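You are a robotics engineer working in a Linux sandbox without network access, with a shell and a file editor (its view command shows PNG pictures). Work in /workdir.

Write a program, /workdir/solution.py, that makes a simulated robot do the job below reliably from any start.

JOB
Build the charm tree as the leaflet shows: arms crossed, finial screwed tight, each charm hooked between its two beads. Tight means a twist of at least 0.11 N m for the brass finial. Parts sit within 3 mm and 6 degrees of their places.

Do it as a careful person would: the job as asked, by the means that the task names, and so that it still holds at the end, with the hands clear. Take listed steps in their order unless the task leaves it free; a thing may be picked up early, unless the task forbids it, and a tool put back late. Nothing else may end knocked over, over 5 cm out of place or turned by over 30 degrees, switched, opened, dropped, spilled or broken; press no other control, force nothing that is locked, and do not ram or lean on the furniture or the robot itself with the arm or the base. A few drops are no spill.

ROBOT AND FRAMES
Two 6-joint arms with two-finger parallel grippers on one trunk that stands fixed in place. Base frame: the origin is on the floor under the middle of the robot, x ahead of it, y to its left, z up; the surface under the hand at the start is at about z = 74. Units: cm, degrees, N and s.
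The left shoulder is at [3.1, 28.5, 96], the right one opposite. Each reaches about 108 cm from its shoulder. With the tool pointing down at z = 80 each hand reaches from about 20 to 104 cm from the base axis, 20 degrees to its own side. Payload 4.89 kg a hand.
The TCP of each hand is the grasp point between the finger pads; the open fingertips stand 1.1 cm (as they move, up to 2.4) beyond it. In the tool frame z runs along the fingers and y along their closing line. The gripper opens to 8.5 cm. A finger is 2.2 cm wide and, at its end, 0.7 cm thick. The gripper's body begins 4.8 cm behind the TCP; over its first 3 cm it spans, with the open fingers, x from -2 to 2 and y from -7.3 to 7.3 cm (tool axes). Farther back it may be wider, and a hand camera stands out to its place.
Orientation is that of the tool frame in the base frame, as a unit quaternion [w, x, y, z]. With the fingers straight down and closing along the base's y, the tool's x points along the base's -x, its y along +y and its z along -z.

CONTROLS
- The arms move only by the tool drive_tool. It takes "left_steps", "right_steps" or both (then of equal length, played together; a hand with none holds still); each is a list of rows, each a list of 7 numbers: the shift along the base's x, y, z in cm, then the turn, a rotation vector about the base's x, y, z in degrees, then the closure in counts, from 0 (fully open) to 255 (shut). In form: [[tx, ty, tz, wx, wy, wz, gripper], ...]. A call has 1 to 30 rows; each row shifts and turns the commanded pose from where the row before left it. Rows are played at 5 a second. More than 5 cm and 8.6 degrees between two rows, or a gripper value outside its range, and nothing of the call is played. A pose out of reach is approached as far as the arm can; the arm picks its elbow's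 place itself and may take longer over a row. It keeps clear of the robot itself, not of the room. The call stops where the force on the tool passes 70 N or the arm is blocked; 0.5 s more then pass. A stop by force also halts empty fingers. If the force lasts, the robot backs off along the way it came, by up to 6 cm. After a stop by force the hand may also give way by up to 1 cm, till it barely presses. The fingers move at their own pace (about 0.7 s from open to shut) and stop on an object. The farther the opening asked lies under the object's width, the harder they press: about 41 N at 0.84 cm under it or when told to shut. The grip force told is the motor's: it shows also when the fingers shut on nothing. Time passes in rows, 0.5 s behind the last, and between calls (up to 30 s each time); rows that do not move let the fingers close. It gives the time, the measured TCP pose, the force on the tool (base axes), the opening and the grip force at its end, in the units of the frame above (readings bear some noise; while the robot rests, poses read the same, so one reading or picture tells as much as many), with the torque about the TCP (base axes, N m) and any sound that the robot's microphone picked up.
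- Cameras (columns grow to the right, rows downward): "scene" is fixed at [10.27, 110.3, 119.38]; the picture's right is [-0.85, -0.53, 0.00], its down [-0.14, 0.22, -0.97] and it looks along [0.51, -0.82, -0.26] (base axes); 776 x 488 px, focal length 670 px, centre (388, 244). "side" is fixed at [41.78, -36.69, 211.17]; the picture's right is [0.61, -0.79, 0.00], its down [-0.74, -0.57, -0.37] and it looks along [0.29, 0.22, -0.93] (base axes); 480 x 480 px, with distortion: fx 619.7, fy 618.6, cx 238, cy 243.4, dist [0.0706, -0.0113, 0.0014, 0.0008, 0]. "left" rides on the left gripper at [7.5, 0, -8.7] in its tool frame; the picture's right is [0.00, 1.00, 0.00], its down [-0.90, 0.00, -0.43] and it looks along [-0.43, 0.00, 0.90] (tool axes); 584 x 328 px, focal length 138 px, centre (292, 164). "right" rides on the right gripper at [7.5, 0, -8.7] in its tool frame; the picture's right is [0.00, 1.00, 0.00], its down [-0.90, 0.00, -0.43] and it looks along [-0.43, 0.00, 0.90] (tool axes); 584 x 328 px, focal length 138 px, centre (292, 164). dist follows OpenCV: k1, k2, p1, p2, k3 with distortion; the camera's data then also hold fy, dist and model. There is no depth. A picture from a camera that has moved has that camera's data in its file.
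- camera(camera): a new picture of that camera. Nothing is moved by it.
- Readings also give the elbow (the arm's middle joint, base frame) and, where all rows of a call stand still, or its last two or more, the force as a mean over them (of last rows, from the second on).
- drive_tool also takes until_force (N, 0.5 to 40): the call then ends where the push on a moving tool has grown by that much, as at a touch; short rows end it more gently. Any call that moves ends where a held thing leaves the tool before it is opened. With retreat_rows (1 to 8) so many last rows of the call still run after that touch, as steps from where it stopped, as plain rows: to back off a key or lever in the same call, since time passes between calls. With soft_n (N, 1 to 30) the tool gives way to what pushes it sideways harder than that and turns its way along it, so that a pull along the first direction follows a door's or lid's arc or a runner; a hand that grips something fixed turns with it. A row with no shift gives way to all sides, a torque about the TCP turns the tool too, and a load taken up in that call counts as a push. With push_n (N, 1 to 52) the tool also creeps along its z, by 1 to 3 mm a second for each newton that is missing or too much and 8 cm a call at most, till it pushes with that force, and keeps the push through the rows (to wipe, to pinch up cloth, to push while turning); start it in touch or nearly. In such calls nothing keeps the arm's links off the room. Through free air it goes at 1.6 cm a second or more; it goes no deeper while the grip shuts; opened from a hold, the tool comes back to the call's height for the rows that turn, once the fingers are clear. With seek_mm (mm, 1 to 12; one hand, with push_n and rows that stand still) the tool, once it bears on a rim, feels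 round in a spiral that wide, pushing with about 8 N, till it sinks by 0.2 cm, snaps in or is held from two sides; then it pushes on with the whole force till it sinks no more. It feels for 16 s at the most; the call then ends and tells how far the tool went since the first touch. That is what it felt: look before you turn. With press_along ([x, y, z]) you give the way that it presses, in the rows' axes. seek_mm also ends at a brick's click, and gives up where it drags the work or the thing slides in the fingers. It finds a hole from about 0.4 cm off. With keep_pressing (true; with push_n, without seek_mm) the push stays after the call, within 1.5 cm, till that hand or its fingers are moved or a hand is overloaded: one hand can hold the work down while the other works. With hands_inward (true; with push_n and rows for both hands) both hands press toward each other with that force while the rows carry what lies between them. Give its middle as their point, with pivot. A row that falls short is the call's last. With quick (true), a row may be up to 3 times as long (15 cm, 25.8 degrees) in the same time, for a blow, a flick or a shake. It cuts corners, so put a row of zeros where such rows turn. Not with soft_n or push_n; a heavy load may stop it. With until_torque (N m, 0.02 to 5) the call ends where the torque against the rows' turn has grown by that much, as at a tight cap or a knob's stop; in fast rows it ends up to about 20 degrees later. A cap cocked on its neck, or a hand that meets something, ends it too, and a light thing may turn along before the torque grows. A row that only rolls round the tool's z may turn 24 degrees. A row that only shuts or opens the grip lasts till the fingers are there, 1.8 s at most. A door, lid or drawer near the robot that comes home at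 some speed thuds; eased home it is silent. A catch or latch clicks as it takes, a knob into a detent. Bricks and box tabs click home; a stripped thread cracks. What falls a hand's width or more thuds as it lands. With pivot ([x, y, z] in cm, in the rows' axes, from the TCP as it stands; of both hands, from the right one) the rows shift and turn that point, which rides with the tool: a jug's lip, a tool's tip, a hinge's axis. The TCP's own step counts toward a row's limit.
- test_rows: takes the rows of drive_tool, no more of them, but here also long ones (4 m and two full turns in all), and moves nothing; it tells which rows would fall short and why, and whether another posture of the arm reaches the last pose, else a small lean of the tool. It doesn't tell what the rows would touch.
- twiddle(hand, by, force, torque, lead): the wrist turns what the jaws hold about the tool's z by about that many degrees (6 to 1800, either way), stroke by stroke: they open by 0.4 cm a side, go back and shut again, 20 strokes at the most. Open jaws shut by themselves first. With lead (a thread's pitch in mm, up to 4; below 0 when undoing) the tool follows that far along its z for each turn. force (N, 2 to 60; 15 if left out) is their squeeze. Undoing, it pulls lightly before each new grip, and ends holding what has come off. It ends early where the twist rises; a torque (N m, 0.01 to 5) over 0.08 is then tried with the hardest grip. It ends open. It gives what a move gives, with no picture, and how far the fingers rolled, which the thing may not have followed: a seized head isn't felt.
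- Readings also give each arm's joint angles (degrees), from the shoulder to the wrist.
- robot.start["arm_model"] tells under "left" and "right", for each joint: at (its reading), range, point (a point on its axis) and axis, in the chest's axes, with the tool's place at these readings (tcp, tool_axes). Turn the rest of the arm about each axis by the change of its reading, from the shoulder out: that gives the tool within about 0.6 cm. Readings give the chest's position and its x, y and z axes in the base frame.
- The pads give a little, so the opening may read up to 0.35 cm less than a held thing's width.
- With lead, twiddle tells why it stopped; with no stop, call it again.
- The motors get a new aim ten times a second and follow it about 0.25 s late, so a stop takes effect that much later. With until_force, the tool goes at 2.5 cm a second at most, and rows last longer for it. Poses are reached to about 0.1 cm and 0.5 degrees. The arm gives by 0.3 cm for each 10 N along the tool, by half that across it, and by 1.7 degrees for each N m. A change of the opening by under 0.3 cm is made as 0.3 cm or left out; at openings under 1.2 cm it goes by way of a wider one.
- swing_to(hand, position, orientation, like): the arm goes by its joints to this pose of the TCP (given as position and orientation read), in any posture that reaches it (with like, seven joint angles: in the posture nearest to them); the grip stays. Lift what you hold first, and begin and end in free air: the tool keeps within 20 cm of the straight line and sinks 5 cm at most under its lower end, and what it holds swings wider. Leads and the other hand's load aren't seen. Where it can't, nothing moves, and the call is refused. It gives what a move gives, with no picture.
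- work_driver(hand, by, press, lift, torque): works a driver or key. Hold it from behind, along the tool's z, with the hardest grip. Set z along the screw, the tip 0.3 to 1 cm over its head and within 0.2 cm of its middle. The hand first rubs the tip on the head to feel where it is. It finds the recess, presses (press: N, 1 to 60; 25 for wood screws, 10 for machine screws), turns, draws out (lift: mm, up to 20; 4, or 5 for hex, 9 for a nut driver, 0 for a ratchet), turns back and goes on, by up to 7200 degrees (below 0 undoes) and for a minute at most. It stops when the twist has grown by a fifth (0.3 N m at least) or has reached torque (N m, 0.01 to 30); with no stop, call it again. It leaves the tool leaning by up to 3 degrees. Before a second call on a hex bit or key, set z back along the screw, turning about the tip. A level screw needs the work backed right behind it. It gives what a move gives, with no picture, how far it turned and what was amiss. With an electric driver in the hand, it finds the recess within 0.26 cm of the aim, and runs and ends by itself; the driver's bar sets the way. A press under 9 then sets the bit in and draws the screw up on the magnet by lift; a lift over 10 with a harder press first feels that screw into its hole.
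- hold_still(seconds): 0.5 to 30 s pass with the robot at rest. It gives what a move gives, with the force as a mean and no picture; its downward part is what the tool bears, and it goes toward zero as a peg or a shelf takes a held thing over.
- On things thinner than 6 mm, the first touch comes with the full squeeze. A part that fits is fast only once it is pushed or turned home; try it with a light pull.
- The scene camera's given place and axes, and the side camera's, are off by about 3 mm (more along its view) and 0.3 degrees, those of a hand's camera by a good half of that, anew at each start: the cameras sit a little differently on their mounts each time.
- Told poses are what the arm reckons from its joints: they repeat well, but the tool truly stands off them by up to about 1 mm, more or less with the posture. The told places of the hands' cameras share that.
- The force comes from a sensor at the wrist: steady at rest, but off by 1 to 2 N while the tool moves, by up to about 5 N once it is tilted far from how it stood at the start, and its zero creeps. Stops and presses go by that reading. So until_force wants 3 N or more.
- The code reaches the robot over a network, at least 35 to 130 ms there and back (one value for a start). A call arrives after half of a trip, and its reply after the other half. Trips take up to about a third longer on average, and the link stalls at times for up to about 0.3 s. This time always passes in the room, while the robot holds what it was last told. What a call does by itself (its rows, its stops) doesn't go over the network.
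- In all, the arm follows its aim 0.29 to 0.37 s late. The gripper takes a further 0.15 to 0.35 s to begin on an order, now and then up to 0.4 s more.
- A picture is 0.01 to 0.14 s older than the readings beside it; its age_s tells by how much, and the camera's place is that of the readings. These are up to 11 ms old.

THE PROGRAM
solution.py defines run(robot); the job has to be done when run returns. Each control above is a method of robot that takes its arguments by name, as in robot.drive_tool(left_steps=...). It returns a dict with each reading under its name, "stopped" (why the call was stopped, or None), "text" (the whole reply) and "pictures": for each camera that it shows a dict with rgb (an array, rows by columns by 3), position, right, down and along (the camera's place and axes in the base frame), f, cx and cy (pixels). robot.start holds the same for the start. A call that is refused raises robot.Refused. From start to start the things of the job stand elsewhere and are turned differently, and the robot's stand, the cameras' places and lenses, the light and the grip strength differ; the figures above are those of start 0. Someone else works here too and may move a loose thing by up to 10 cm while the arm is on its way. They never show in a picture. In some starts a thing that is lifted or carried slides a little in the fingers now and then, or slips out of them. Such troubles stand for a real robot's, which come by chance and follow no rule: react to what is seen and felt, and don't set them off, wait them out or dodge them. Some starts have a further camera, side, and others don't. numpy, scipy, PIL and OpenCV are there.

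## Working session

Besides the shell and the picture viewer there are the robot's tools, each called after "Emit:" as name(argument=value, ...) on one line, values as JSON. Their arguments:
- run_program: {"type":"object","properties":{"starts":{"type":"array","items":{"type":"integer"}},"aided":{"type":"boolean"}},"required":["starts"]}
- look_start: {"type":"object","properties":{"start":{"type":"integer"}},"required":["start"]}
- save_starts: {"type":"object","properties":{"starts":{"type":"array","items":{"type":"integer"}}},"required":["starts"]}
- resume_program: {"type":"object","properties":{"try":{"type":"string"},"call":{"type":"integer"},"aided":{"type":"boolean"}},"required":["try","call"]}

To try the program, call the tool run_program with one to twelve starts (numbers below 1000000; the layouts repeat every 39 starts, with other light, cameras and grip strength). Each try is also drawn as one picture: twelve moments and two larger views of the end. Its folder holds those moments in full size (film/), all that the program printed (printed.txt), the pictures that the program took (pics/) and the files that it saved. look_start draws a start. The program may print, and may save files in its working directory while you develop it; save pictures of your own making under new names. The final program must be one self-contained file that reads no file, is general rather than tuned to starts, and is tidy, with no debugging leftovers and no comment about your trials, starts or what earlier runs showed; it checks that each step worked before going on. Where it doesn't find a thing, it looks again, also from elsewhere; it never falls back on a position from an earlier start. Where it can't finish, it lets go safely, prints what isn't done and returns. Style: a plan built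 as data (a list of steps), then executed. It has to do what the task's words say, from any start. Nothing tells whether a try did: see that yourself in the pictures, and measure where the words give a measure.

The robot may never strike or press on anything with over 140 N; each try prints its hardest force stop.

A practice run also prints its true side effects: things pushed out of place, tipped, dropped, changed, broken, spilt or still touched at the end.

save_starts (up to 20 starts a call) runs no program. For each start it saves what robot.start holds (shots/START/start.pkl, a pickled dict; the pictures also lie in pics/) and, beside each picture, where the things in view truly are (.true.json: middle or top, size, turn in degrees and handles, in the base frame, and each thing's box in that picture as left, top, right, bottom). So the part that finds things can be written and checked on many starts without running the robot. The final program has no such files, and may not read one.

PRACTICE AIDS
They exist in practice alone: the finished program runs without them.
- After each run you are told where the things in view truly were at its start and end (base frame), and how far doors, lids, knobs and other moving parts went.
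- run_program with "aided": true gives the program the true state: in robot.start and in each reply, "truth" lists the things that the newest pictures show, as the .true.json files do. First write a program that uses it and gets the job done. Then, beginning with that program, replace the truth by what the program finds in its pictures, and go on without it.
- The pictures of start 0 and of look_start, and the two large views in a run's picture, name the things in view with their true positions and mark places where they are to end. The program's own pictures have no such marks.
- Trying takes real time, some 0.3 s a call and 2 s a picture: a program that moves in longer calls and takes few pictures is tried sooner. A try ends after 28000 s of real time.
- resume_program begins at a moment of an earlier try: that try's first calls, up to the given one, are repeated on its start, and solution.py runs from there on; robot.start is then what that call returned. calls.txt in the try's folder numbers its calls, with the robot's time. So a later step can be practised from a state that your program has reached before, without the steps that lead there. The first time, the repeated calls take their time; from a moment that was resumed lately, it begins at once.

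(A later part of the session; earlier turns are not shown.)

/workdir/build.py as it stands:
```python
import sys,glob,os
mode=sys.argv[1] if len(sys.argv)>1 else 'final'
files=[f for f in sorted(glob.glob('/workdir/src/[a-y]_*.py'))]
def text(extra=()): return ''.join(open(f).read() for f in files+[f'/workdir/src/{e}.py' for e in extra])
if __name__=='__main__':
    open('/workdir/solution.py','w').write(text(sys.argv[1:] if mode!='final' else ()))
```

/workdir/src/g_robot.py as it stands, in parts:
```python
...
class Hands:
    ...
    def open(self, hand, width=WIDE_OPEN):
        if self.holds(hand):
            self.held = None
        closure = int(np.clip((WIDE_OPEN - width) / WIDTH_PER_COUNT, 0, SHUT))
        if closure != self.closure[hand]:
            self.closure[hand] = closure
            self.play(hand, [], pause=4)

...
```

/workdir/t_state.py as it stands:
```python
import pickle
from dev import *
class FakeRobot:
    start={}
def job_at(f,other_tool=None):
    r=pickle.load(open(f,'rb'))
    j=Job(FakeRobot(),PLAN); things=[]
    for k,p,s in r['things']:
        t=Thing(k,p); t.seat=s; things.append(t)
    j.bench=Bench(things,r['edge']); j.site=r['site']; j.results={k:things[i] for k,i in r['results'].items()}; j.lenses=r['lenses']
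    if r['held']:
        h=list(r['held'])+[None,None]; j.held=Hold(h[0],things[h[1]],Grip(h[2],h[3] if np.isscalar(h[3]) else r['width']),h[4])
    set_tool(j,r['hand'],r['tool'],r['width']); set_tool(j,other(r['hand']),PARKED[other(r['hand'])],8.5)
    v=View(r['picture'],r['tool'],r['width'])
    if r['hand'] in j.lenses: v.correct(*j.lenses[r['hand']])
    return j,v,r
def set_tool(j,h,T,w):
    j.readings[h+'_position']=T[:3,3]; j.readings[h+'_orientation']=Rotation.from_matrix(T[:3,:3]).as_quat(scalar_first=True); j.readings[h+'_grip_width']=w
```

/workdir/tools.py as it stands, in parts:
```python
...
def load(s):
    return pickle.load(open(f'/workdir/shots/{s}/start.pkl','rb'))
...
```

```bash
cd /workdir; cat > t_across.py <<'E'
import sys,glob,pickle,numpy as np
R=[]
for d in sorted(sum([glob.glob(f'runs/{r}_*') for r in sys.argv[1:]],[])):
    fs=sorted(glob.glob(d+'/v*.pkl'))[-30:]
    hist={}
    for f in fs:
        P=pickle.load(open(f,'rb')); T=P['truth'] or []
        arms=sorted([t for t in T if t['name']=='beaded arm'],key=lambda t:t['centre'][2])
        if len(arms)<2 or arms[0]['centre'][2]<90: continue
        for t in T:
            if 'charm' in t['name'] and 'block' not in t['name'] and round(t['centre'][2],1) in (85.8,85.9,86.0,91.2,91.3,91.4):
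                a=arms[t['centre'][2]>89]; y=np.radians(a['yaw']); u=np.array([np.cos(y),np.sin(y),0]); n=np.array([-u[1],u[0],0])
                h=np.radians(t['yaw']); n*=np.sign(n@(np.cos(h),np.sin(h),0)); v=np.subtract(t['centre'],a['centre'])
                if abs(v@n)<1: hist.setdefault((t['name'],np.sign(v@u)),[]).append((P['time'],v@n,t.get('tilt',0),v@u))
    for k,h in hist.items(): R.append((d,k,np.array(h)))
np.set_printoptions(precision=2,suppress=True,linewidth=200)
for d,k,h in R[:8]+R[-8:]: print(d[5:],k[0][:6],h[-12:,1],h[-12:,2].astype(int))
L=np.array([h[-1] for _,_,h in R]); print('across mean %.3f sd %.3f; tilt'%(L[:,1].mean(),L[:,1].std()),np.bincount(L[:,2].astype(int)))
for c in ('yellow','red','green','blue'):
    L=np.array([h[-1] for _,k,h in R if k[0].startswith(c)]); print(c,'across mean %.3f sd %.3f'%(L[:,1].mean(),L[:,1].std()),np.bincount(L[:,2].astype(int)))
E
python3 t_across.py 020 021
```

```text
020_start162 yellow [-0.1 -0.1 -0.1 -0.1 -0.1 -0.1 -0.1 -0.1 -0.1 -0.1 -0.1 -0.1] [2 2 2 2 2 2 2 2 2 2 2 2]
020_start162 yellow [0. 0. 0. 0. 0. 0. 0. 0. 0. 0. 0. 0.] [1 1 1 1 1 1 1 1 1 1 1 1]
020_start162 red ba [0.2 0.2 0.2 0.2 0.2 0.2 0.2 0.2 0.2 0.2 0.2 0.2] [2 2 2 2 2 2 2 2 2 2 2 2]
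020_start162 red ba [-0.29 -0.29 -0.29 -0.29 -0.29 -0.29 -0.29 -0.29 -0.29 -0.29 -0.29 -0.29] [2 2 2 2 2 2 2 2 2 2 2 2]
020_start162 green  [-0.2 -0.2 -0.2 -0.2 -0.2 -0.2 -0.2 -0.2 -0.2 -0.2 -0.2 -0.2] [2 2 2 2 2 2 2 2 2 2 2 2]
020_start162 green  [0.1 0.1 0.1 0.1 0.1 0.1 0.1 0.1 0.1 0.1 0.1 0.1] [1 1 1 1 1 1 1 1 1 1 1 1]
020_start162 blue b [0.01 0.01 0.01 0.01 0.01 0.01 0.01 0.01 0.01 0.01 0.01 0.01] [0 0 0 0 0 0 0 0 0 0 0 0]
020_start162 blue b [-0. -0. -0. -0. -0. -0. -0.] [2 2 2 2 2 2 2]
021_start221 yellow [0.17 0.17 0.17 0.17 0.17 0.17 0.17 0.17 0.17 0.17 0.17 0.17] [2 2 2 2 2 2 2 2 2 2 2 2]
021_start221 yellow [0.11 0.11 0.11 0.11 0.11 0.11 0.11 0.11 0.11 0.11 0.11 0.11] [1 1 1 1 1 1 1 1 1 1 1 1]
021_start221 red ba [0.09 0.09 0.09 0.09 0.09 0.09 0.09 0.09 0.09 0.09 0.09 0.09] [2 2 2 2 2 2 2 2 2 2 2 2]
021_start221 red ba [0.12 0.12 0.12 0.12 0.12 0.12 0.12 0.12 0.12 0.12 0.12 0.12] [1 1 1 1 1 1 1 1 1 1 1 1]
021_start221 green  [0.26 0.26 0.26 0.26 0.26 0.26 0.26 0.26 0.26 0.26 0.26 0.26] [3 3 3 3 3 3 3 3 3 3 3 3]
021_start221 green  [0.03 0.03 0.03 0.03 0.03 0.03 0.03 0.03 0.03 0.03 0.03 0.03] [0 0 0 0 0 0 0 0 0 0 0 0]
021_start221 blue b [0.09 0.09 0.09 0.09 0.09 0.09 0.09 0.09 0.09 0.09 0.09 0.09] [0 0 0 0 0 0 0 0 0 0 0 0]
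021_start221 blue b [0.19 0.19 0.19 0.19 0.19 0.19 0.19] [3 3 3 3 3 3 3]
across mean 0.051 sd 0.139; tilt [17 26 67 18]
yellow across mean 0.023 sd 0.130 [ 4  8 18  2]
red across mean 0.053 sd 0.169 [ 2  6 21  3]
green across mean 0.079 sd 0.112 [ 2  8 15  7]
blue across mean 0.048 sd 0.131 [ 9  4 13  6]
```

```bash
cd /workdir; cat > t_drop.py <<'E'
import sys,glob,pickle,re,numpy as np
rows=[]
V=lambda s:np.array(list(map(float,s.split())))
for d in sorted(sum([glob.glob(f'runs/{r}_*') for r in sys.argv[1:]],[])):
    fs=sorted(glob.glob(d+'/v*.pkl'))
    for f in fs[::-1]:
        T=pickle.load(open(f,'rb'))['truth'] or []
        if sum('charm' in t['name'] and 'block' not in t['name'] for t in T)==8 and sum(t['name']=='beaded arm' for t in T)==2: break
    arms=sorted([t for t in T if t['name']=='beaded arm'],key=lambda t:t['centre'][2])
    if len(arms)<2 or arms[0]['centre'][2]<90: continue
    for blk in open(d+'/log.txt').read().split('== STEP ')[1:]:
        if 'charm' not in blk.split('\n')[0] or 'fitted True' not in blk: continue
        pre=blk.split('fitted True')[0]; n=re.findall(r'look (v\d+) \w+ build_in',pre)[-1]
        P=pickle.load(open(f'{d}/{n}.pkl','rb')); col=blk.split()[1]; a=arms[col in('green','blue')]
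        last=pre.split('look '+n)[1]
        g=V(re.search(r' after .*? err \((.*?)\)',last)[1]); ae=V(re.findall(r'arm err \((.*?)\)',last)[-1]); ft=V(re.search(r'fitted True \((.*?)\)',blk)[1])
        pose=P['things'][P['held'][1]][1]; off=ft-g+ae+(0,0,0.03)
        c=min((t for t in T if t['name'].startswith(col) and 'charm' in t['name']),key=lambda t:np.linalg.norm((t['centre']-pose[:3,3])[:2]))
        y=np.radians(a['yaw']); nn=np.array([-np.sin(y),np.cos(y),0]); nn*=np.sign(nn@pose[:3,0])
        rows.append((off[2],off@pose[:3,0],c.get('tilt',0),np.subtract(c['centre'],a['centre'])@nn,'stop:' in last,col in('yellow','red')))
A=np.array(rows,float); print(len(A),'drop %.2f~%.2f lateral %.2f~%.2f stops %d tilt'%(A[:,0].mean(),A[:,0].std(),A[:,1].mean(),A[:,1].std(),A[:,4].sum()),np.bincount(A[:,2].astype(int)))
for k,name in((0,'drop'),(1,'lateral')):
    q=np.quantile(A[:,k],np.linspace(0,1,6))
    for lo,hi in zip(q,q[1:]):
        m=(A[:,k]>=lo)&(A[:,k]<=hi); print(name,'%.2f..%.2f'%(lo,hi),'tilt %.2f across %+.2f~%.2f'%(A[m,2].mean(),A[m,3].mean(),A[m,3].std()))
E
python3 t_drop.py 018 019 020 021
```

```text
304 drop 0.19~0.07 lateral 0.01~0.08 stops 2 tilt [ 46  61 151  46]
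drop 0.02..0.14 tilt 1.60 across +0.04~0.15
drop 0.14..0.17 tilt 1.68 across +0.07~0.14
drop 0.17..0.20 tilt 1.84 across +0.07~0.15
drop 0.20..0.24 tilt 1.72 across +0.04~0.13
drop 0.24..0.41 tilt 1.49 across +0.06~0.10
lateral -0.18..-0.06 tilt 1.92 across +0.07~0.12
lateral -0.06..-0.01 tilt 1.70 across +0.06~0.12
lateral -0.01..0.04 tilt 1.53 across +0.03~0.14
lateral 0.04..0.08 tilt 1.56 across +0.02~0.15
lateral 0.08..0.25 tilt 1.52 across +0.06~0.14
```

```bash
cd /workdir; grep -c " OK " v/sim_[ab].txt; grep -v "flips 0.*]  *$" v/sim_[ab].txt; python3 build.py; python3 -c "import solution; print(len(solution.PLAN))"; grep -n -i -E "truth|pickle|open\(|debug|trial|start [0-9]|print\(" solution.py; cp solution.py keep/final_022.py
```

```text
v/sim_a.txt:16
v/sim_b.txt:17
16
1316:    def open(self, hand, width=WIDE_OPEN):
1376:            self.open(hand)
1442:                self.open(hand)
1565:        self.open(hand, grip.width + OPEN_TO_TAKE)
1589:        self.open(hand, max(self.width(hand), grip.width) + OPEN_TO_LEAVE)
1752:        self.open(hand, grip.width + OPEN_TO_TAKE)
1827:                print(f'{name}: {mishap}')
1879:    print('Not done: ' + ', '.join(undone) if undone else 'The charm tree is built.')
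```

Emit:
run_program(starts=[1001,1005,1008,1012,1015,1019,1022,1026,1029,1033,1036,1038])

```text
start 1001: the program ran to its end; ended at 950 s after 351 calls; force stops 0; side effects: none; picture: runs/022_start1001/film.png
truly, at the start (base frame, cm): round black foot middle [84.6, -9.0, 75.8], turned -39.0 degrees; red mast middle [100.1, 14.8, 85.8], turned -89.0 degrees; beaded arm middle [68.2, 15.2, 74.7], turned -93.0 degrees; beaded arm middle [86.0, 23.5, 74.7], turned -90.0 degrees; red spacer middle [78.1, 15.4, 76.0], turned 10.0 degrees; yellow pouch charm middle [79.5, -23.9, 79.9], turned -91.0 degrees; yellow pouch charm middle [72.4, -31.8, 79.9], turned -91.0 degrees; red ball charm middle [65.5, -23.7, 79.9], turned -91.0 degrees; red ball charm middle [86.5, -24.0, 79.9], turned -91.0 degrees; green pouch charm middle [79.4, -31.9, 79.9], turned -91.0 degrees; green pouch charm middle [72.5, -23.8, 79.9], turned -91.0 degrees; blue ball charm middle [65.4, -31.7, 79.9], turned -91.0 degrees; blue ball charm middle [86.4, -32.0, 79.9], turned -91.0 degrees; brass finial middle [95.6, 28.0, 75.7], turned -83.0 degrees; charm block middle [76.0, -27.9, 75.5], turned -91.0 degrees
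truly, at the end (base frame, cm): round black foot middle [75.4, -6.0, 75.8], turned -45.0 degrees; red mast middle [75.4, -6.0, 86.8], turned -134.0 degrees; beaded arm middle [75.5, -6.0, 90.8], turned -44.0 degrees; beaded arm middle [75.4, -6.0, 96.2], turned -135.0 degrees; red spacer middle [75.4, -6.0, 93.5], turned -5.0 degrees; yellow pouch charm middle [79.7, -9.9, 85.9], turned 46.0 degrees; yellow pouch charm middle [71.4, -2.2, 85.9], turned 46.0 degrees; red ball charm middle [67.6, 1.8, 85.9], turned 46.0 degrees; red ball charm middle [83.5, -13.8, 85.9], turned 46.0 degrees; green pouch charm middle [79.5, -2.1, 91.3], turned -44.0 degrees; green pouch charm middle [71.4, -10.0, 91.3], turned -45.0 degrees; blue ball charm middle [67.6, -14.0, 91.3], turned -45.0 degrees; blue ball charm middle [83.2, 1.9, 91.3], turned -45.0 degrees; brass finial middle [75.4, -6.0, 98.6], turned -168.0 degrees
finial: the finial has slipped out
The charm tree is built.

start 1005: the program ran to its end; ended at 979 s after 350 calls; force stops 0; side effects: none; picture: runs/022_start1005/film.png
truly, at the start (base frame, cm): round black foot middle [85.4, 2.9, 75.8], turned 79.0 degrees; red mast middle [93.6, 25.5, 85.8], turned -59.0 degrees; beaded arm middle [65.4, 29.0, 74.7], turned -98.0 degrees; beaded arm middle [77.7, 29.7, 74.7], turned -90.0 degrees; red spacer middle [70.2, 11.8, 76.0], turned 38.0 degrees; yellow pouch charm middle [84.6, -18.5, 79.9], turned -98.0 degrees; yellow pouch charm middle [76.6, -25.4, 79.9], turned -98.0 degrees; red ball charm middle [70.8, -16.5, 79.9], turned -98.0 degrees; red ball charm middle [91.6, -19.4, 79.9], turned -98.0 degrees; green pouch charm middle [83.5, -26.4, 79.9], turned -98.0 degrees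; green pouch charm middle [77.7, -17.5, 79.9], turned -98.0 degrees; blue ball charm middle [69.6, -24.4, 79.9], turned -98.0 degrees; blue ball charm middle [90.4, -27.4, 79.9], turned -98.0 degrees; brass finial middle [85.0, 39.1, 75.7], turned 2.0 degrees; charm block middle [80.6, -21.9, 75.5], turned -98.0 degrees
truly, at the end (base frame, cm): round black foot middle [67.9, 0.0, 75.8], turned 45.0 degrees; red mast middle [67.9, 0.0, 86.8], turned -134.0 degrees; beaded arm middle [67.9, 0.1, 96.2], turned -135.0 degrees; beaded arm middle [67.9, 0.0, 90.8], turned -44.0 degrees; red spacer middle [67.9, 0.1, 93.5], turned 23.0 degrees; yellow pouch charm middle [72.0, -4.0, 85.9], turned 46.0 degrees; yellow pouch charm middle [64.0, 4.0, 85.9], turned 46.0 degrees; red ball charm middle [60.0, 8.0, 85.9], turned 46.0 degrees; red ball charm middle [75.9, -7.8, 85.9], turned 46.0 degrees; green pouch charm middle [64.1, -4.1, 91.3], turned -45.0 degrees; green pouch charm middle [72.0, 4.0, 91.3], turned -44.0 degrees; blue ball charm middle [60.2, -8.0, 91.3], turned -45.0 degrees; blue ball charm middle [75.8, 8.0, 91.3], turned -45.0 degrees; brass finial middle [67.9, 0.0, 98.6], turned -63.0 degrees
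lower arm: the arm is not where it should be
The charm tree is built.

start 1008: the program ran to its end; ended at 856 s after 317 calls; force stops 0; side effects: none; picture: runs/022_start1008/film.png
truly, at the start (base frame, cm): round black foot middle [76.8, 4.0, 75.8], turned 70.0 degrees; red mast middle [103.1, 16.9, 85.8], turned -105.0 degrees; beaded arm middle [70.1, 34.2, 74.7], turned -86.0 degrees; beaded arm middle [84.7, 29.5, 74.7], turned -70.0 degrees; red spacer middle [93.5, 34.5, 76.0], turned -78.0 degrees; yellow pouch charm middle [77.7, -16.4, 79.9], turned -60.0 degrees; yellow pouch charm middle [75.7, -26.8, 79.9], turned -60.0 degrees; red ball charm middle [65.6, -23.4, 79.9], turned -60.0 degrees; red ball charm middle [83.8, -12.9, 79.9], turned -60.0 degrees; green pouch charm middle [81.7, -23.3, 79.9], turned -60.0 degrees; green pouch charm middle [71.7, -19.9, 79.9], turned -60.0 degrees; blue ball charm middle [69.6, -30.3, 79.9], turned -60.0 degrees; blue ball charm middle [87.8, -19.8, 79.9], turned -60.0 degrees; brass finial middle [98.3, 26.4, 75.7], turned -13.0 degrees; charm block middle [76.7, -21.6, 75.5], turned -60.0 degrees
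truly, at the end (base frame, cm): round black foot middle [68.3, 0.1, 75.8], turned 45.0 degrees; red mast middle [68.3, 0.1, 86.8], turned -134.0 degrees; beaded arm middle [68.3, 0.1, 96.2], turned -135.0 degrees; beaded arm middle [68.3, 0.1, 90.8], turned -44.0 degrees; red spacer middle [68.3, 0.1, 93.5], turned -106.0 degrees; yellow pouch charm middle [72.5, -3.8, 85.9], turned 45.0 degrees; yellow pouch charm middle [64.4, 4.1, 85.9], turned 46.0 degrees; red ball charm middle [60.4, 8.1, 85.9], turned 46.0 degrees; red ball charm middle [76.2, -7.8, 85.9], turned 45.0 degrees; green pouch charm middle [72.4, 3.9, 91.3], turned -44.0 degrees; green pouch charm middle [64.4, -4.1, 91.3], turned -44.0 degrees; blue ball charm middle [60.5, -7.9, 91.3], turned -44.0 degrees; blue ball charm middle [76.2, 7.9, 91.3], turned -45.0 degrees; brass finial middle [68.3, 0.1, 98.6], turned -147.0 degrees
The charm tree is built.

start 1012: the program ran to its end; ended at 819 s after 312 calls; force stops 0; side effects: none; picture: runs/022_start1012/film.png
truly, at the start (base frame, cm): round black foot middle [80.6, 2.0, 75.8], turned -122.0 degrees; red mast middle [86.2, 19.4, 85.8], turned -82.0 degrees; beaded arm middle [63.9, 25.1, 74.7], turned -90.0 degrees; beaded arm middle [74.7, 32.4, 74.7], turned -79.0 degrees; red spacer middle [69.6, 16.2, 76.0], turned 88.0 degrees; yellow pouch charm middle [84.1, -16.3, 79.9], turned -94.0 degrees; yellow pouch charm middle [76.7, -23.8, 79.9], turned -94.0 degrees; red ball charm middle [70.2, -15.4, 79.9], turned -94.0 degrees; red ball charm middle [91.1, -16.7, 79.9], turned -94.0 degrees; green pouch charm middle [83.6, -24.3, 79.9], turned -94.0 degrees; green pouch charm middle [77.2, -15.9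, 79.9], turned -94.0 degrees; blue ball charm middle [69.7, -23.4, 79.9], turned -94.0 degrees; blue ball charm middle [90.6, -24.7, 79.9], turned -94.0 degrees; brass finial middle [97.7, 22.0, 75.7], turned -74.0 degrees; charm block middle [80.4, -20.1, 75.5], turned -94.0 degrees; mast block middle [86.2, 19.4, 75.3], turned -82.0 degrees
truly, at the end (base frame, cm): round black foot middle [70.9, 2.9, 75.8], turned -135.0 degrees; red mast middle [70.9, 2.9, 86.8], turned -134.0 degrees; beaded arm middle [70.9, 3.0, 96.2], turned -135.0 degrees; beaded arm middle [70.8, 2.9, 90.8], turned -44.0 degrees; red spacer middle [70.8, 3.0, 93.5], turned 150.0 degrees; yellow pouch charm middle [74.7, -1.1, 85.9], turned 45.0 degrees; yellow pouch charm middle [66.8, 7.0, 85.9], turned 45.0 degrees; red ball charm middle [62.9, 10.9, 85.9], turned 46.0 degrees; red ball charm middle [78.6, -4.9, 85.9], turned 46.0 degrees; green pouch charm middle [74.7, 7.0, 91.3], turned -44.0 degrees; green pouch charm middle [66.9, -1.1, 91.3], turned -44.0 degrees; blue ball charm middle [62.8, -4.9, 91.3], turned -44.0 degrees; blue ball charm middle [78.8, 10.9, 91.3], turned -45.0 degrees; brass finial middle [70.9, 2.9, 98.6], turned 158.0 degrees
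The charm tree is built.

start 1015: the program ran to its end; ended at 952 s after 351 calls; force stops 0; side effects: none; picture: runs/022_start1015/film.png
truly, at the start (base frame, cm): round black foot middle [88.4, -7.7, 75.8], turned 42.0 degrees; red mast middle [107.4, 11.3, 85.8], turned -97.0 degrees; beaded arm middle [69.7, 17.1, 74.7], turned -83.0 degrees; beaded arm middle [84.0, 19.5, 74.7], turned -99.0 degrees; red spacer middle [93.5, 13.0, 76.0], turned -145.0 degrees; yellow pouch charm middle [89.0, -26.4, 79.9], turned -100.0 degrees; yellow pouch charm middle [80.8, -33.2, 79.9], turned -100.0 degrees; red ball charm middle [75.2, -24.1, 79.9], turned -100.0 degrees; red ball charm middle [95.9, -27.6, 79.9], turned -100.0 degrees; green pouch charm middle [87.7, -34.3, 79.9], turned -100.0 degrees; green pouch charm middle [82.1, -25.3, 79.9], turned -100.0 degrees; blue ball charm middle [73.9, -32.0, 79.9], turned -100.0 degrees; blue ball charm middle [94.6, -35.5, 79.9], turned -100.0 degrees; brass finial middle [96.2, 19.1, 75.7], turned 74.0 degrees; charm block middle [84.9, -29.8, 75.5], turned -100.0 degrees
truly, at the end (base frame, cm): round black foot middle [72.8, -7.5, 75.8], turned 45.0 degrees; red mast middle [72.8, -7.5, 86.8], turned -135.0 degrees; beaded arm middle [72.7, -7.5, 96.2], turned -135.0 degrees; beaded arm middle [72.8, -7.5, 90.8], turned -45.0 degrees; red spacer middle [72.7, -7.5, 93.5], turned -174.0 degrees; yellow pouch charm middle [76.7, -11.4, 85.9], turned 45.0 degrees; yellow pouch charm middle [68.6, -3.5, 85.9], turned 46.0 degrees; red ball charm middle [64.9, 0.4, 85.9], turned 45.0 degrees; red ball charm middle [80.5, -15.4, 85.9], turned 44.0 degrees; green pouch charm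 middle [68.8, -11.5, 91.3], turned -45.0 degrees; green pouch charm middle [76.8, -3.6, 91.3], turned -45.0 degrees; blue ball charm middle [64.8, -15.5, 91.3], turned -45.0 degrees; blue ball charm middle [80.6, 0.3, 91.3], turned -45.0 degrees; brass finial middle [72.8, -7.5, 98.6], turned 7.0 degrees
second red charm: the red charm has slipped out
The charm tree is built.

start 1019: the program ran to its end; ended at 862 s after 324 calls; force stops 0; side effects: none; picture: runs/022_start1019/film.png
truly, at the start (base frame, cm): round black foot middle [65.3, 1.4, 75.8], turned 32.0 degrees; red mast middle [86.5, 10.7, 85.8], turned -113.0 degrees; beaded arm middle [68.2, 26.4, 74.7], turned 87.0 degrees; beaded arm middle [79.0, 32.0, 74.7], turned -91.0 degrees; red spacer middle [62.2, 14.7, 76.0], turned 114.0 degrees; yellow pouch charm middle [78.2, -17.2, 79.9], turned -69.0 degrees; yellow pouch charm middle [74.5, -27.1, 79.9], turned -69.0 degrees; red ball charm middle [65.1, -22.2, 79.9], turned -69.0 degrees; red ball charm middle [84.7, -14.6, 79.9], turned -69.0 degrees; green pouch charm middle [81.0, -24.6, 79.9], turned -69.0 degrees; green pouch charm middle [71.6, -19.7, 79.9], turned -69.0 degrees; blue ball charm middle [68.0, -29.7, 79.9], turned -69.0 degrees; blue ball charm middle [87.6, -22.1, 79.9], turned -69.0 degrees; brass finial middle [104.0, 24.1, 75.7], turned -58.0 degrees; charm block middle [76.3, -22.1, 75.5], turned -69.0 degrees; mast block middle [86.5, 10.7, 75.3], turned -113.0 degrees
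truly, at the end (base frame, cm): round black foot middle [67.9, -0.1, 75.8], turned 45.0 degrees; red mast middle [67.9, -0.1, 86.8], turned -135.0 degrees; beaded arm middle [67.9, -0.1, 96.2], turned 44.0 degrees; beaded arm middle [68.0, -0.1, 90.8], turned -45.0 degrees; red spacer middle [68.0, -0.1, 93.5], turned 146.0 degrees; yellow pouch charm middle [71.9, -4.1, 85.9], turned 44.0 degrees; yellow pouch charm middle [64.0, 3.7, 85.9], turned 45.0 degrees; red ball charm middle [60.3, 7.9, 85.9], turned 44.0 degrees; red ball charm middle [75.8, -8.2, 85.9], turned 45.0 degrees; green pouch charm middle [72.0, 3.6, 91.3], turned -46.0 degrees; green pouch charm middle [64.0, -4.1, 91.3], turned -46.0 degrees; blue ball charm middle [59.8, -7.9, 91.3], turned -46.0 degrees; blue ball charm middle [75.8, 7.7, 91.3], turned -46.0 degrees; brass finial middle [67.9, -0.1, 98.6], turned 176.0 degrees
The charm tree is built.

start 1022: the program ran to its end; ended at 912 s after 347 calls; force stops 0; side effects: none; picture: runs/022_start1022/film.png
truly, at the start (base frame, cm): round black foot middle [70.4, 4.9, 75.8], turned -75.0 degrees; red mast middle [98.7, 19.5, 85.8], turned -106.0 degrees; beaded arm middle [68.3, 32.4, 74.7], turned -97.0 degrees; beaded arm middle [84.3, 24.2, 74.7], turned -81.0 degrees; red spacer middle [92.0, 45.1, 76.0], turned 16.0 degrees; yellow pouch charm middle [84.1, -10.0, 79.9], turned -94.0 degrees; yellow pouch charm middle [76.5, -17.5, 79.9], turned -94.0 degrees; red ball charm middle [70.1, -9.0, 79.9], turned -94.0 degrees; red ball charm middle [91.0, -10.5, 79.9], turned -94.0 degrees; green pouch charm middle [83.5, -18.0, 79.9], turned -94.0 degrees; green pouch charm middle [77.1, -9.5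, 79.9], turned -94.0 degrees; blue ball charm middle [69.5, -16.9, 79.9], turned -94.0 degrees; blue ball charm middle [90.4, -18.5, 79.9], turned -94.0 degrees; brass finial middle [100.7, 31.3, 75.7], turned 80.0 degrees; charm block middle [80.3, -13.7, 75.5], turned -94.0 degrees
truly, at the end (base frame, cm): round black foot middle [72.4, 6.0, 75.8], turned -45.0 degrees; red mast middle [72.4, 6.0, 86.8], turned -135.0 degrees; beaded arm middle [72.4, 6.0, 96.2], turned -135.0 degrees; beaded arm middle [72.4, 6.0, 90.8], turned -44.0 degrees; red spacer middle [72.4, 6.1, 93.5], turned -13.0 degrees; yellow pouch charm middle [76.4, 2.0, 85.9], turned 45.0 degrees; yellow pouch charm middle [68.4, 9.9, 85.9], turned 46.0 degrees; red ball charm middle [64.6, 13.9, 85.9], turned 45.0 degrees; red ball charm middle [80.4, -1.8, 85.9], turned 46.0 degrees; green pouch charm middle [68.5, 1.9, 91.3], turned -45.0 degrees; green pouch charm middle [76.3, 10.0, 91.3], turned -45.0 degrees; blue ball charm middle [80.4, 13.8, 91.3], turned -46.0 degrees; blue ball charm middle [64.4, -1.9, 91.3], turned -44.0 degrees; brass finial middle [72.4, 6.0, 98.6], turned -59.0 degrees
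second blue charm: the blue charm has slipped out
The charm tree is built.

start 1026: the program ran to its end; ended at 866 s after 319 calls; force stops 0; side effects: none; picture: runs/022_start1026/film.png
truly, at the start (base frame, cm): round black foot middle [76.1, 4.1, 75.8], turned 81.0 degrees; red mast middle [95.4, 16.2, 85.8], turned -80.0 degrees; beaded arm middle [67.2, 30.8, 74.7], turned -88.0 degrees; beaded arm middle [76.1, 28.8, 74.7], turned -85.0 degrees; red spacer middle [83.0, 18.1, 76.0], turned -170.0 degrees; yellow pouch charm middle [83.0, -9.6, 79.9], turned -86.0 degrees; yellow pouch charm middle [76.6, -18.1, 79.9], turned -86.0 degrees; red ball charm middle [69.1, -10.6, 79.9], turned -86.0 degrees; red ball charm middle [90.0, -9.2, 79.9], turned -86.0 degrees; green pouch charm middle [83.6, -17.6, 79.9], turned -86.0 degrees; green pouch charm middle [76.0, -10.1, 79.9], turned -86.0 degrees; blue ball charm middle [69.6, -18.6, 79.9], turned -86.0 degrees; blue ball charm middle [90.6, -17.1, 79.9], turned -86.0 degrees; brass finial middle [82.1, 29.0, 75.7], turned -102.0 degrees; charm block middle [79.8, -13.9, 75.5], turned -86.0 degrees
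truly, at the end (base frame, cm): round black foot middle [67.9, 4.4, 75.8], turned 45.0 degrees; red mast middle [67.9, 4.4, 86.8], turned -135.0 degrees; beaded arm middle [67.9, 4.4, 90.8], turned -45.0 degrees; beaded arm middle [67.9, 4.5, 96.2], turned -135.0 degrees; red spacer middle [68.0, 4.5, 93.5], turned 174.0 degrees; yellow pouch charm middle [71.9, 0.6, 85.9], turned 45.0 degrees; yellow pouch charm middle [64.1, 8.4, 85.9], turned 44.0 degrees; red ball charm middle [60.1, 12.4, 85.9], turned 45.0 degrees; red ball charm middle [75.9, -3.4, 85.9], turned 45.0 degrees; green pouch charm middle [72.0, 8.2, 91.3], turned -45.0 degrees; green pouch charm middle [64.0, 0.4, 91.3], turned -45.0 degrees; blue ball charm middle [60.1, -3.6, 91.3], turned -46.0 degrees; blue ball charm middle [75.9, 12.1, 91.3], turned -45.0 degrees; brass finial middle [67.9, 4.4, 98.6], turned -145.0 degrees
The charm tree is built.

start 1029: the program ran to its end; ended at 814 s after 311 calls; force stops 0; side effects: none; picture: runs/022_start1029/film.png
truly, at the start (base frame, cm): round black foot middle [73.9, 2.1, 75.8], turned 80.0 degrees; red mast middle [88.9, 15.1, 85.8], turned -78.0 degrees; beaded arm middle [68.9, 29.1, 74.7], turned -86.0 degrees; beaded arm middle [79.3, 28.2, 74.7], turned -101.0 degrees; red spacer middle [93.4, 0.9, 76.0], turned 36.0 degrees; yellow pouch charm middle [80.1, -18.8, 79.9], turned -64.0 degrees; yellow pouch charm middle [77.4, -29.1, 79.9], turned -64.0 degrees; red ball charm middle [67.6, -25.1, 79.9], turned -64.0 degrees; red ball charm middle [86.4, -15.7, 79.9], turned -64.0 degrees; green pouch charm middle [83.7, -26.0, 79.9], turned -64.0 degrees; green pouch charm middle [73.8, -21.9,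 79.9], turned -64.0 degrees; blue ball charm middle [71.1, -32.2, 79.9], turned -64.0 degrees; blue ball charm middle [89.9, -22.9, 79.9], turned -64.0 degrees; brass finial middle [89.9, 28.6, 75.7], turned -156.0 degrees; charm block middle [78.7, -24.0, 75.5], turned -64.0 degrees
truly, at the end (base frame, cm): round black foot middle [67.9, -4.5, 75.8], turned 90.0 degrees; red mast middle [67.9, -4.5, 86.8], turned -90.0 degrees; beaded arm middle [67.9, -4.5, 96.2], turned 179.0 degrees; beaded arm middle [67.9, -4.5, 90.8], turned -90.0 degrees; red spacer middle [67.9, -4.6, 93.5], turned -69.0 degrees; yellow pouch charm middle [68.0, 1.1, 85.9], turned 0.0 degrees; yellow pouch charm middle [67.7, -10.2, 85.9], turned 0.0 degrees; red ball charm middle [67.7, -15.8, 85.9], turned 0.0 degrees; red ball charm middle [68.2, 6.6, 85.9], turned 0.0 degrees; green pouch charm middle [73.4, -4.6, 91.3], turned -91.0 degrees; green pouch charm middle [62.3, -4.6, 91.3], turned -90.0 degrees; blue ball charm middle [56.7, -4.2, 91.3], turned -90.0 degrees; blue ball charm middle [79.1, -4.8, 91.3], turned -90.0 degrees; brass finial middle [67.9, -4.5, 98.6], turned 142.0 degrees
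The charm tree is built.

start 1033: the program ran to its end; ended at 886 s after 320 calls; force stops 0; side effects: none; picture: runs/022_start1033/film.png
truly, at the start (base frame, cm): round black foot middle [72.6, 9.8, 75.8], turned 84.0 degrees; red mast middle [99.5, 24.0, 85.8], turned -112.0 degrees; beaded arm middle [80.4, 32.8, 74.7], turned -91.0 degrees; beaded arm middle [74.5, 36.8, 74.7], turned -91.0 degrees; red spacer middle [101.8, 39.8, 76.0], turned -1.0 degrees; yellow pouch charm middle [81.1, -7.1, 79.9], turned -97.0 degrees; yellow pouch charm middle [73.2, -14.2, 79.9], turned -97.0 degrees; red ball charm middle [67.2, -5.3, 79.9], turned -97.0 degrees; red ball charm middle [88.1, -8.0, 79.9], turned -97.0 degrees; green pouch charm middle [80.1, -15.1, 79.9], turned -97.0 degrees; green pouch charm middle [74.2, -6.2, 79.9], turned -97.0 degrees; blue ball charm middle [66.2, -13.3, 79.9], turned -97.0 degrees; blue ball charm middle [87.1, -16.0, 79.9], turned -97.0 degrees; brass finial middle [90.0, 31.4, 75.7], turned -68.0 degrees; charm block middle [77.1, -10.7, 75.5], turned -97.0 degrees
truly, at the end (base frame, cm): round black foot middle [68.0, 13.5, 75.8], turned 45.0 degrees; red mast middle [68.0, 13.5, 86.8], turned -134.0 degrees; beaded arm middle [68.0, 13.4, 90.8], turned -44.0 degrees; beaded arm middle [68.0, 13.5, 96.2], turned -134.0 degrees; red spacer middle [68.0, 13.5, 93.5], turned -149.0 degrees; yellow pouch charm middle [72.1, 9.4, 85.9], turned 46.0 degrees; yellow pouch charm middle [64.1, 17.5, 85.9], turned 46.0 degrees; red ball charm middle [59.9, 21.1, 85.9], turned 46.0 degrees; red ball charm middle [76.0, 5.6, 85.9], turned 46.0 degrees; green pouch charm middle [64.0, 9.5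, 91.3], turned -44.0 degrees; green pouch charm middle [71.8, 17.6, 91.3], turned -44.0 degrees; blue ball charm middle [75.8, 21.3, 91.3], turned -44.0 degrees; blue ball charm middle [60.2, 5.4, 91.3], turned -45.0 degrees; brass finial middle [68.0, 13.5, 98.6], turned -110.0 degrees
The charm tree is built.

start 1036: the program ran to its end; ended at 848 s after 323 calls; force stops 0; side effects: none; picture: runs/022_start1036/film.png
truly, at the start (base frame, cm): round black foot middle [80.2, -0.1, 75.8], turned -2.0 degrees; red mast middle [94.4, 22.6, 85.8], turned -66.0 degrees; beaded arm middle [64.9, 26.0, 74.7], turned -82.0 degrees; beaded arm middle [74.8, 31.5, 74.7], turned -83.0 degrees; red spacer middle [86.2, 20.7, 76.0], turned 48.0 degrees; yellow pouch charm middle [81.3, -18.9, 79.9], turned -108.0 degrees; yellow pouch charm middle [72.1, -24.3, 79.9], turned -108.0 degrees; red ball charm middle [68.0, -14.5, 79.9], turned -108.0 degrees; red ball charm middle [88.0, -21.1, 79.9], turned -108.0 degrees; green pouch charm middle [78.8, -26.5, 79.9], turned -108.0 degrees; green pouch charm middle [74.7, -16.7, 79.9], turned -108.0 degrees; blue ball charm middle [65.5, -22.1, 79.9], turned -108.0 degrees; blue ball charm middle [85.4, -28.7, 79.9], turned -108.0 degrees; brass finial middle [94.5, 36.0, 75.7], turned -142.0 degrees; charm block middle [76.7, -21.6, 75.5], turned -108.0 degrees
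truly, at the end (base frame, cm): round black foot middle [72.4, -0.1, 75.8], turned -45.0 degrees; red mast middle [72.4, -0.1, 86.8], turned -135.0 degrees; beaded arm middle [72.4, -0.1, 96.2], turned -135.0 degrees; beaded arm middle [72.4, -0.1, 90.8], turned -45.0 degrees; red spacer middle [72.4, -0.1, 93.5], turned 35.0 degrees; yellow pouch charm middle [76.3, -4.2, 85.9], turned 44.0 degrees; yellow pouch charm middle [68.4, 3.8, 85.9], turned 45.0 degrees; red ball charm middle [64.3, 7.8, 85.9], turned 45.0 degrees; red ball charm middle [80.1, -8.1, 85.9], turned 45.0 degrees; green pouch charm middle [68.5, -4.2, 91.3], turned -45.0 degrees; green pouch charm middle [76.5, 3.8, 91.3], turned -45.0 degrees; blue ball charm middle [80.3, 7.8, 91.3], turned -45.0 degrees; blue ball charm middle [64.5, -8.1, 91.3], turned -45.0 degrees; brass finial middle [72.4, -0.1, 98.6], turned 153.0 degrees
The charm tree is built.

start 1038: the program ran to its end; ended at 953 s after 359 calls; force stops 0; side effects: none; picture: runs/022_start1038/film.png
truly, at the start (base frame, cm): round black foot middle [86.0, 0.0, 75.8], turned -81.0 degrees; red mast middle [107.4, 11.3, 85.8], turned -69.0 degrees; beaded arm middle [73.0, 33.7, 74.7], turned -83.0 degrees; beaded arm middle [81.4, 31.8, 74.7], turned -91.0 degrees; red spacer middle [92.0, 20.0, 76.0], turned -90.0 degrees; yellow pouch charm middle [87.8, -16.9, 79.9], turned -95.0 degrees; yellow pouch charm middle [80.1, -24.3, 79.9], turned -95.0 degrees; red ball charm middle [73.8, -15.7, 79.9], turned -95.0 degrees; red ball charm middle [94.8, -17.6, 79.9], turned -95.0 degrees; green pouch charm middle [87.1, -24.9, 79.9], turned -95.0 degrees; green pouch charm middle [80.8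, -16.3, 79.9], turned -95.0 degrees; blue ball charm middle [73.1, -23.6, 79.9], turned -95.0 degrees; blue ball charm middle [94.0, -25.5, 79.9], turned -95.0 degrees; brass finial middle [91.0, 37.1, 75.7], turned -63.0 degrees; charm block middle [83.9, -20.6, 75.5], turned -95.0 degrees
truly, at the end (base frame, cm): round black foot middle [72.9, 4.5, 75.8], turned -45.0 degrees; red mast middle [72.9, 4.5, 86.8], turned -135.0 degrees; beaded arm middle [72.9, 4.4, 96.2], turned -136.0 degrees; beaded arm middle [72.9, 4.4, 90.8], turned -45.0 degrees; red spacer middle [72.9, 4.5, 93.5], turned -106.0 degrees; yellow pouch charm middle [77.0, 0.5, 85.9], turned 45.0 degrees; yellow pouch charm middle [68.8, 8.3, 85.9], turned 45.0 degrees; red ball charm middle [65.1, 12.4, 85.9], turned 45.0 degrees; red ball charm middle [80.7, -3.6, 85.9], turned 44.0 degrees; green pouch charm middle [68.9, 0.5, 91.3], turned -45.0 degrees; green pouch charm middle [76.9, 8.3, 91.3], turned -46.0 degrees; blue ball charm middle [64.9, -3.4, 91.3], turned -46.0 degrees; blue ball charm middle [80.8, 12.1, 91.3], turned -46.0 degrees; brass finial middle [72.9, 4.5, 98.6], turned -129.0 degrees
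The charm tree is built.
```

```bash
cd /workdir && cmp solution.py keep/final_022.py && echo same; ls runs | grep '^022' ; pgrep -fa t_sim.py; grep -v "flips 0.*]  *$" v/sim_[ab].txt | head -20; wc -l solution.py
```

```text
same
022_start1001
022_start1005
022_start1008
022_start1012
022_start1015
022_start1019
022_start1022
022_start1026
022_start1029
022_start1033
022_start1036
022_start1038
v/sim_b.txt:49 OK 211s rows 1852 takes 14 max 7.4 charms [2.3 2.8 1.6 7.4 1.7 2.  2.2 2.8] flips 1 [ 78.2  -3.  -45. ]  
1879 solution.py
```

```bash
cd /workdir && for d in runs/022_*; do echo "== $d"; ls $d | tr '\n' ' '; echo; grep -i -n twiddle $d/calls.txt | tail -4 | cut -c1-260; done | head -120
```

```text
== runs/022_start1001
calls.txt film film.png pics printed.txt solution.py 
184:184 510.9 s twiddle
185:185 565.9 s twiddle
186:186 579.7 s twiddle
187:187 592.9 s twiddle
== runs/022_start1005
calls.txt film film.png pics printed.txt solution.py 
179:179 499.3 s twiddle
180:180 555.8 s twiddle
181:181 572.8 s twiddle
182:182 585.7 s twiddle
== runs/022_start1008
calls.txt film film.png pics printed.txt solution.py 
150:150 406.8 s twiddle
151:151 463.3 s twiddle
152:152 476.9 s twiddle
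153:153 489.9 s twiddle
== runs/022_start1012
calls.txt film film.png pics printed.txt solution.py 
144:144 390.4 s twiddle
145:145 443.1 s twiddle
146:146 456.3 s twiddle
147:147 469.0 s twiddle
== runs/022_start1015
calls.txt film film.png pics printed.txt solution.py 
146:146 413.8 s twiddle
147:147 469.7 s twiddle
148:148 483.5 s twiddle
149:149 496.2 s twiddle
== runs/022_start1019
calls.txt film film.png pics printed.txt solution.py 
156:156 415.2 s twiddle
157:157 469.8 s twiddle
158:158 484.5 s twiddle
159:159 497.7 s twiddle
== runs/022_start1022
calls.txt film film.png pics printed.txt solution.py 
142:142 393.1 s twiddle
143:143 448.2 s twiddle
144:144 461.8 s twiddle
145:145 475.3 s twiddle
== runs/022_start1026
calls.txt film film.png pics printed.txt solution.py 
151:151 406.5 s twiddle
152:152 461.1 s twiddle
153:153 474.9 s twiddle
154:154 487.9 s twiddle
== runs/022_start1029
calls.txt film film.png pics printed.txt solution.py 
144:144 391.5 s twiddle
145:145 445.6 s twiddle
146:146 459.2 s twiddle
147:147 472.2 s twiddle
== runs/022_start1033
calls.txt film film.png pics printed.txt solution.py 
146:146 405.7 s twiddle
147:147 458.1 s twiddle
148:148 472.3 s twiddle
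149:149 485.0 s twiddle
== runs/022_start1036
calls.txt film film.png pics printed.txt solution.py 
149:149 401.8 s twiddle
150:150 456.0 s twiddle
151:151 469.3 s twiddle
152:152 482.4 s twiddle
== runs/022_start1038
calls.txt film film.png pics printed.txt solution.py 
188:188 475.0 s twiddle
189:189 532.3 s twiddle
190:190 546.9 s twiddle
191:191 560.0 s twiddle
```

View /workdir/runs/022_start1001/film.png

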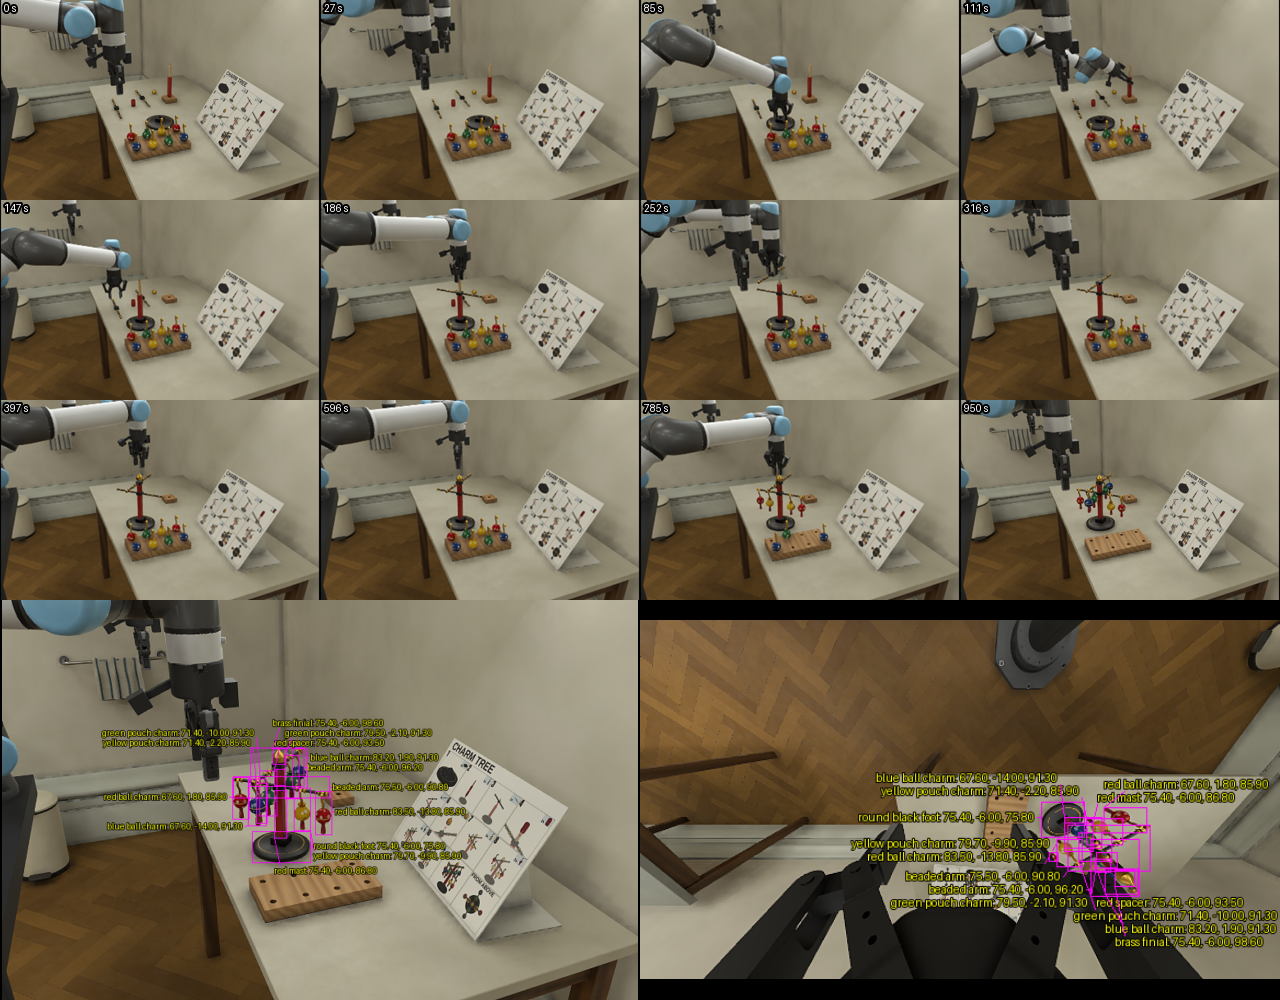

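```bash
cd /workdir && pkill -f t_sim.py; for s in 1001 1005 1015 1022; do echo "== $s"; cat runs/022_start$s/printed.txt | cut -c1-240; done; grep -n "twiddle" -B22 -A25 solution.py | sed -n 1,110p
```

```text
== 1001
finial: the finial has slipped out
The charm tree is built.
== 1005
lower arm: the arm is not where it should be
The charm tree is built.
== 1015
second red charm: the red charm has slipped out
The charm tree is built.
== 1022
second blue charm: the blue charm has slipped out
The charm tree is built.
1738-
1739-    def hang(self, step):
1740-        self.build_in(step, self.hook)
1741-
1742-    def screw_down(self, step):
1743-        """Take the finial from straight above and turn it until the wrist feels it tight, twice over."""
1744-        finial = self.handled = self.results[step.on]
1745-
1746-        def effort(option):
1747-            hand, pose, width = option[0], finial.pose @ option[1].pose, option[1].width + OPEN_TO_TAKE
1748-            cost = strain(hand, way_in(pose), width, self.bench.balls(), self.bench.edge)
1749-            return cost + np.nan_to_num(abs(ARMS[hand].joints(pose)[0, 5])) / 90 + gap(self.tool(hand), pose) / 50
1750-
1751-        hand, grip = min(product(HANDS, grips_to(0.35, 2.95, AROUND, [0])), key=effort)
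1752-        self.open(hand, grip.width + OPEN_TO_TAKE)
1753-        self.go(hand, way_in(finial.pose @ grip.pose)[0])
1754-        self.locate_tree(finial, self.look(hand), finial.pose[:3, 3])
1755-        above, _, pose = way_in(shift(*finial.pose[:3, 3]) @ turn(z=heading(finial.pose)) @ grip.pose)
1756-        self.slide(hand, above @ shift(z=0.5))
1757-        self.guarded(hand, pose)
1758-        stops = 0
1759-        for _ in range(7):
1760:            reply = self.robot.twiddle(hand=hand, by=60 if stops else 720, force=15, torque=TIGHT, lead=PITCH)
1761-            stops = stops + 1 if 'torque asked for' in (self.note(reply) or '') else 0
1762-            if stops == 2:
1763-                break
1764-        self.guarded(hand, way_in(self.tool(hand))[0])
1765-        if stops < 2:
1766-            raise Setback('the finial does not come tight')
1767-        finial.pose, finial.seat = self.frame(step.on) @ step.seat, step.seat
1768-        self.locate_tree(finial, self.look(hand), finial.pose[:3, 3])
1769-        self.results[step.name] = finial
1770-
1771-    def inspect(self, step):
1772-        """Look over the finished tree."""
1773-        self.review()
1774-        if self.undone() == [step]:
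1775-            self.results[step.name] = self.results[step.on]
1776-
1777-    def review(self):
1778-        """Survey the table; a step whose part is not seen in its place is no longer done."""
1779-        self.survey()
1780-        self.results = {name: part for name, part in self.results.items() if part in self.bench.tree()}
1781-        if 'foot' in self.results:
1782-            self.site = self.frame('foot')
1783-
1784-    def undone(self):
1785-        return [step for step in self.plan if self.results.get(step.name) not in self.bench.tree()]
```

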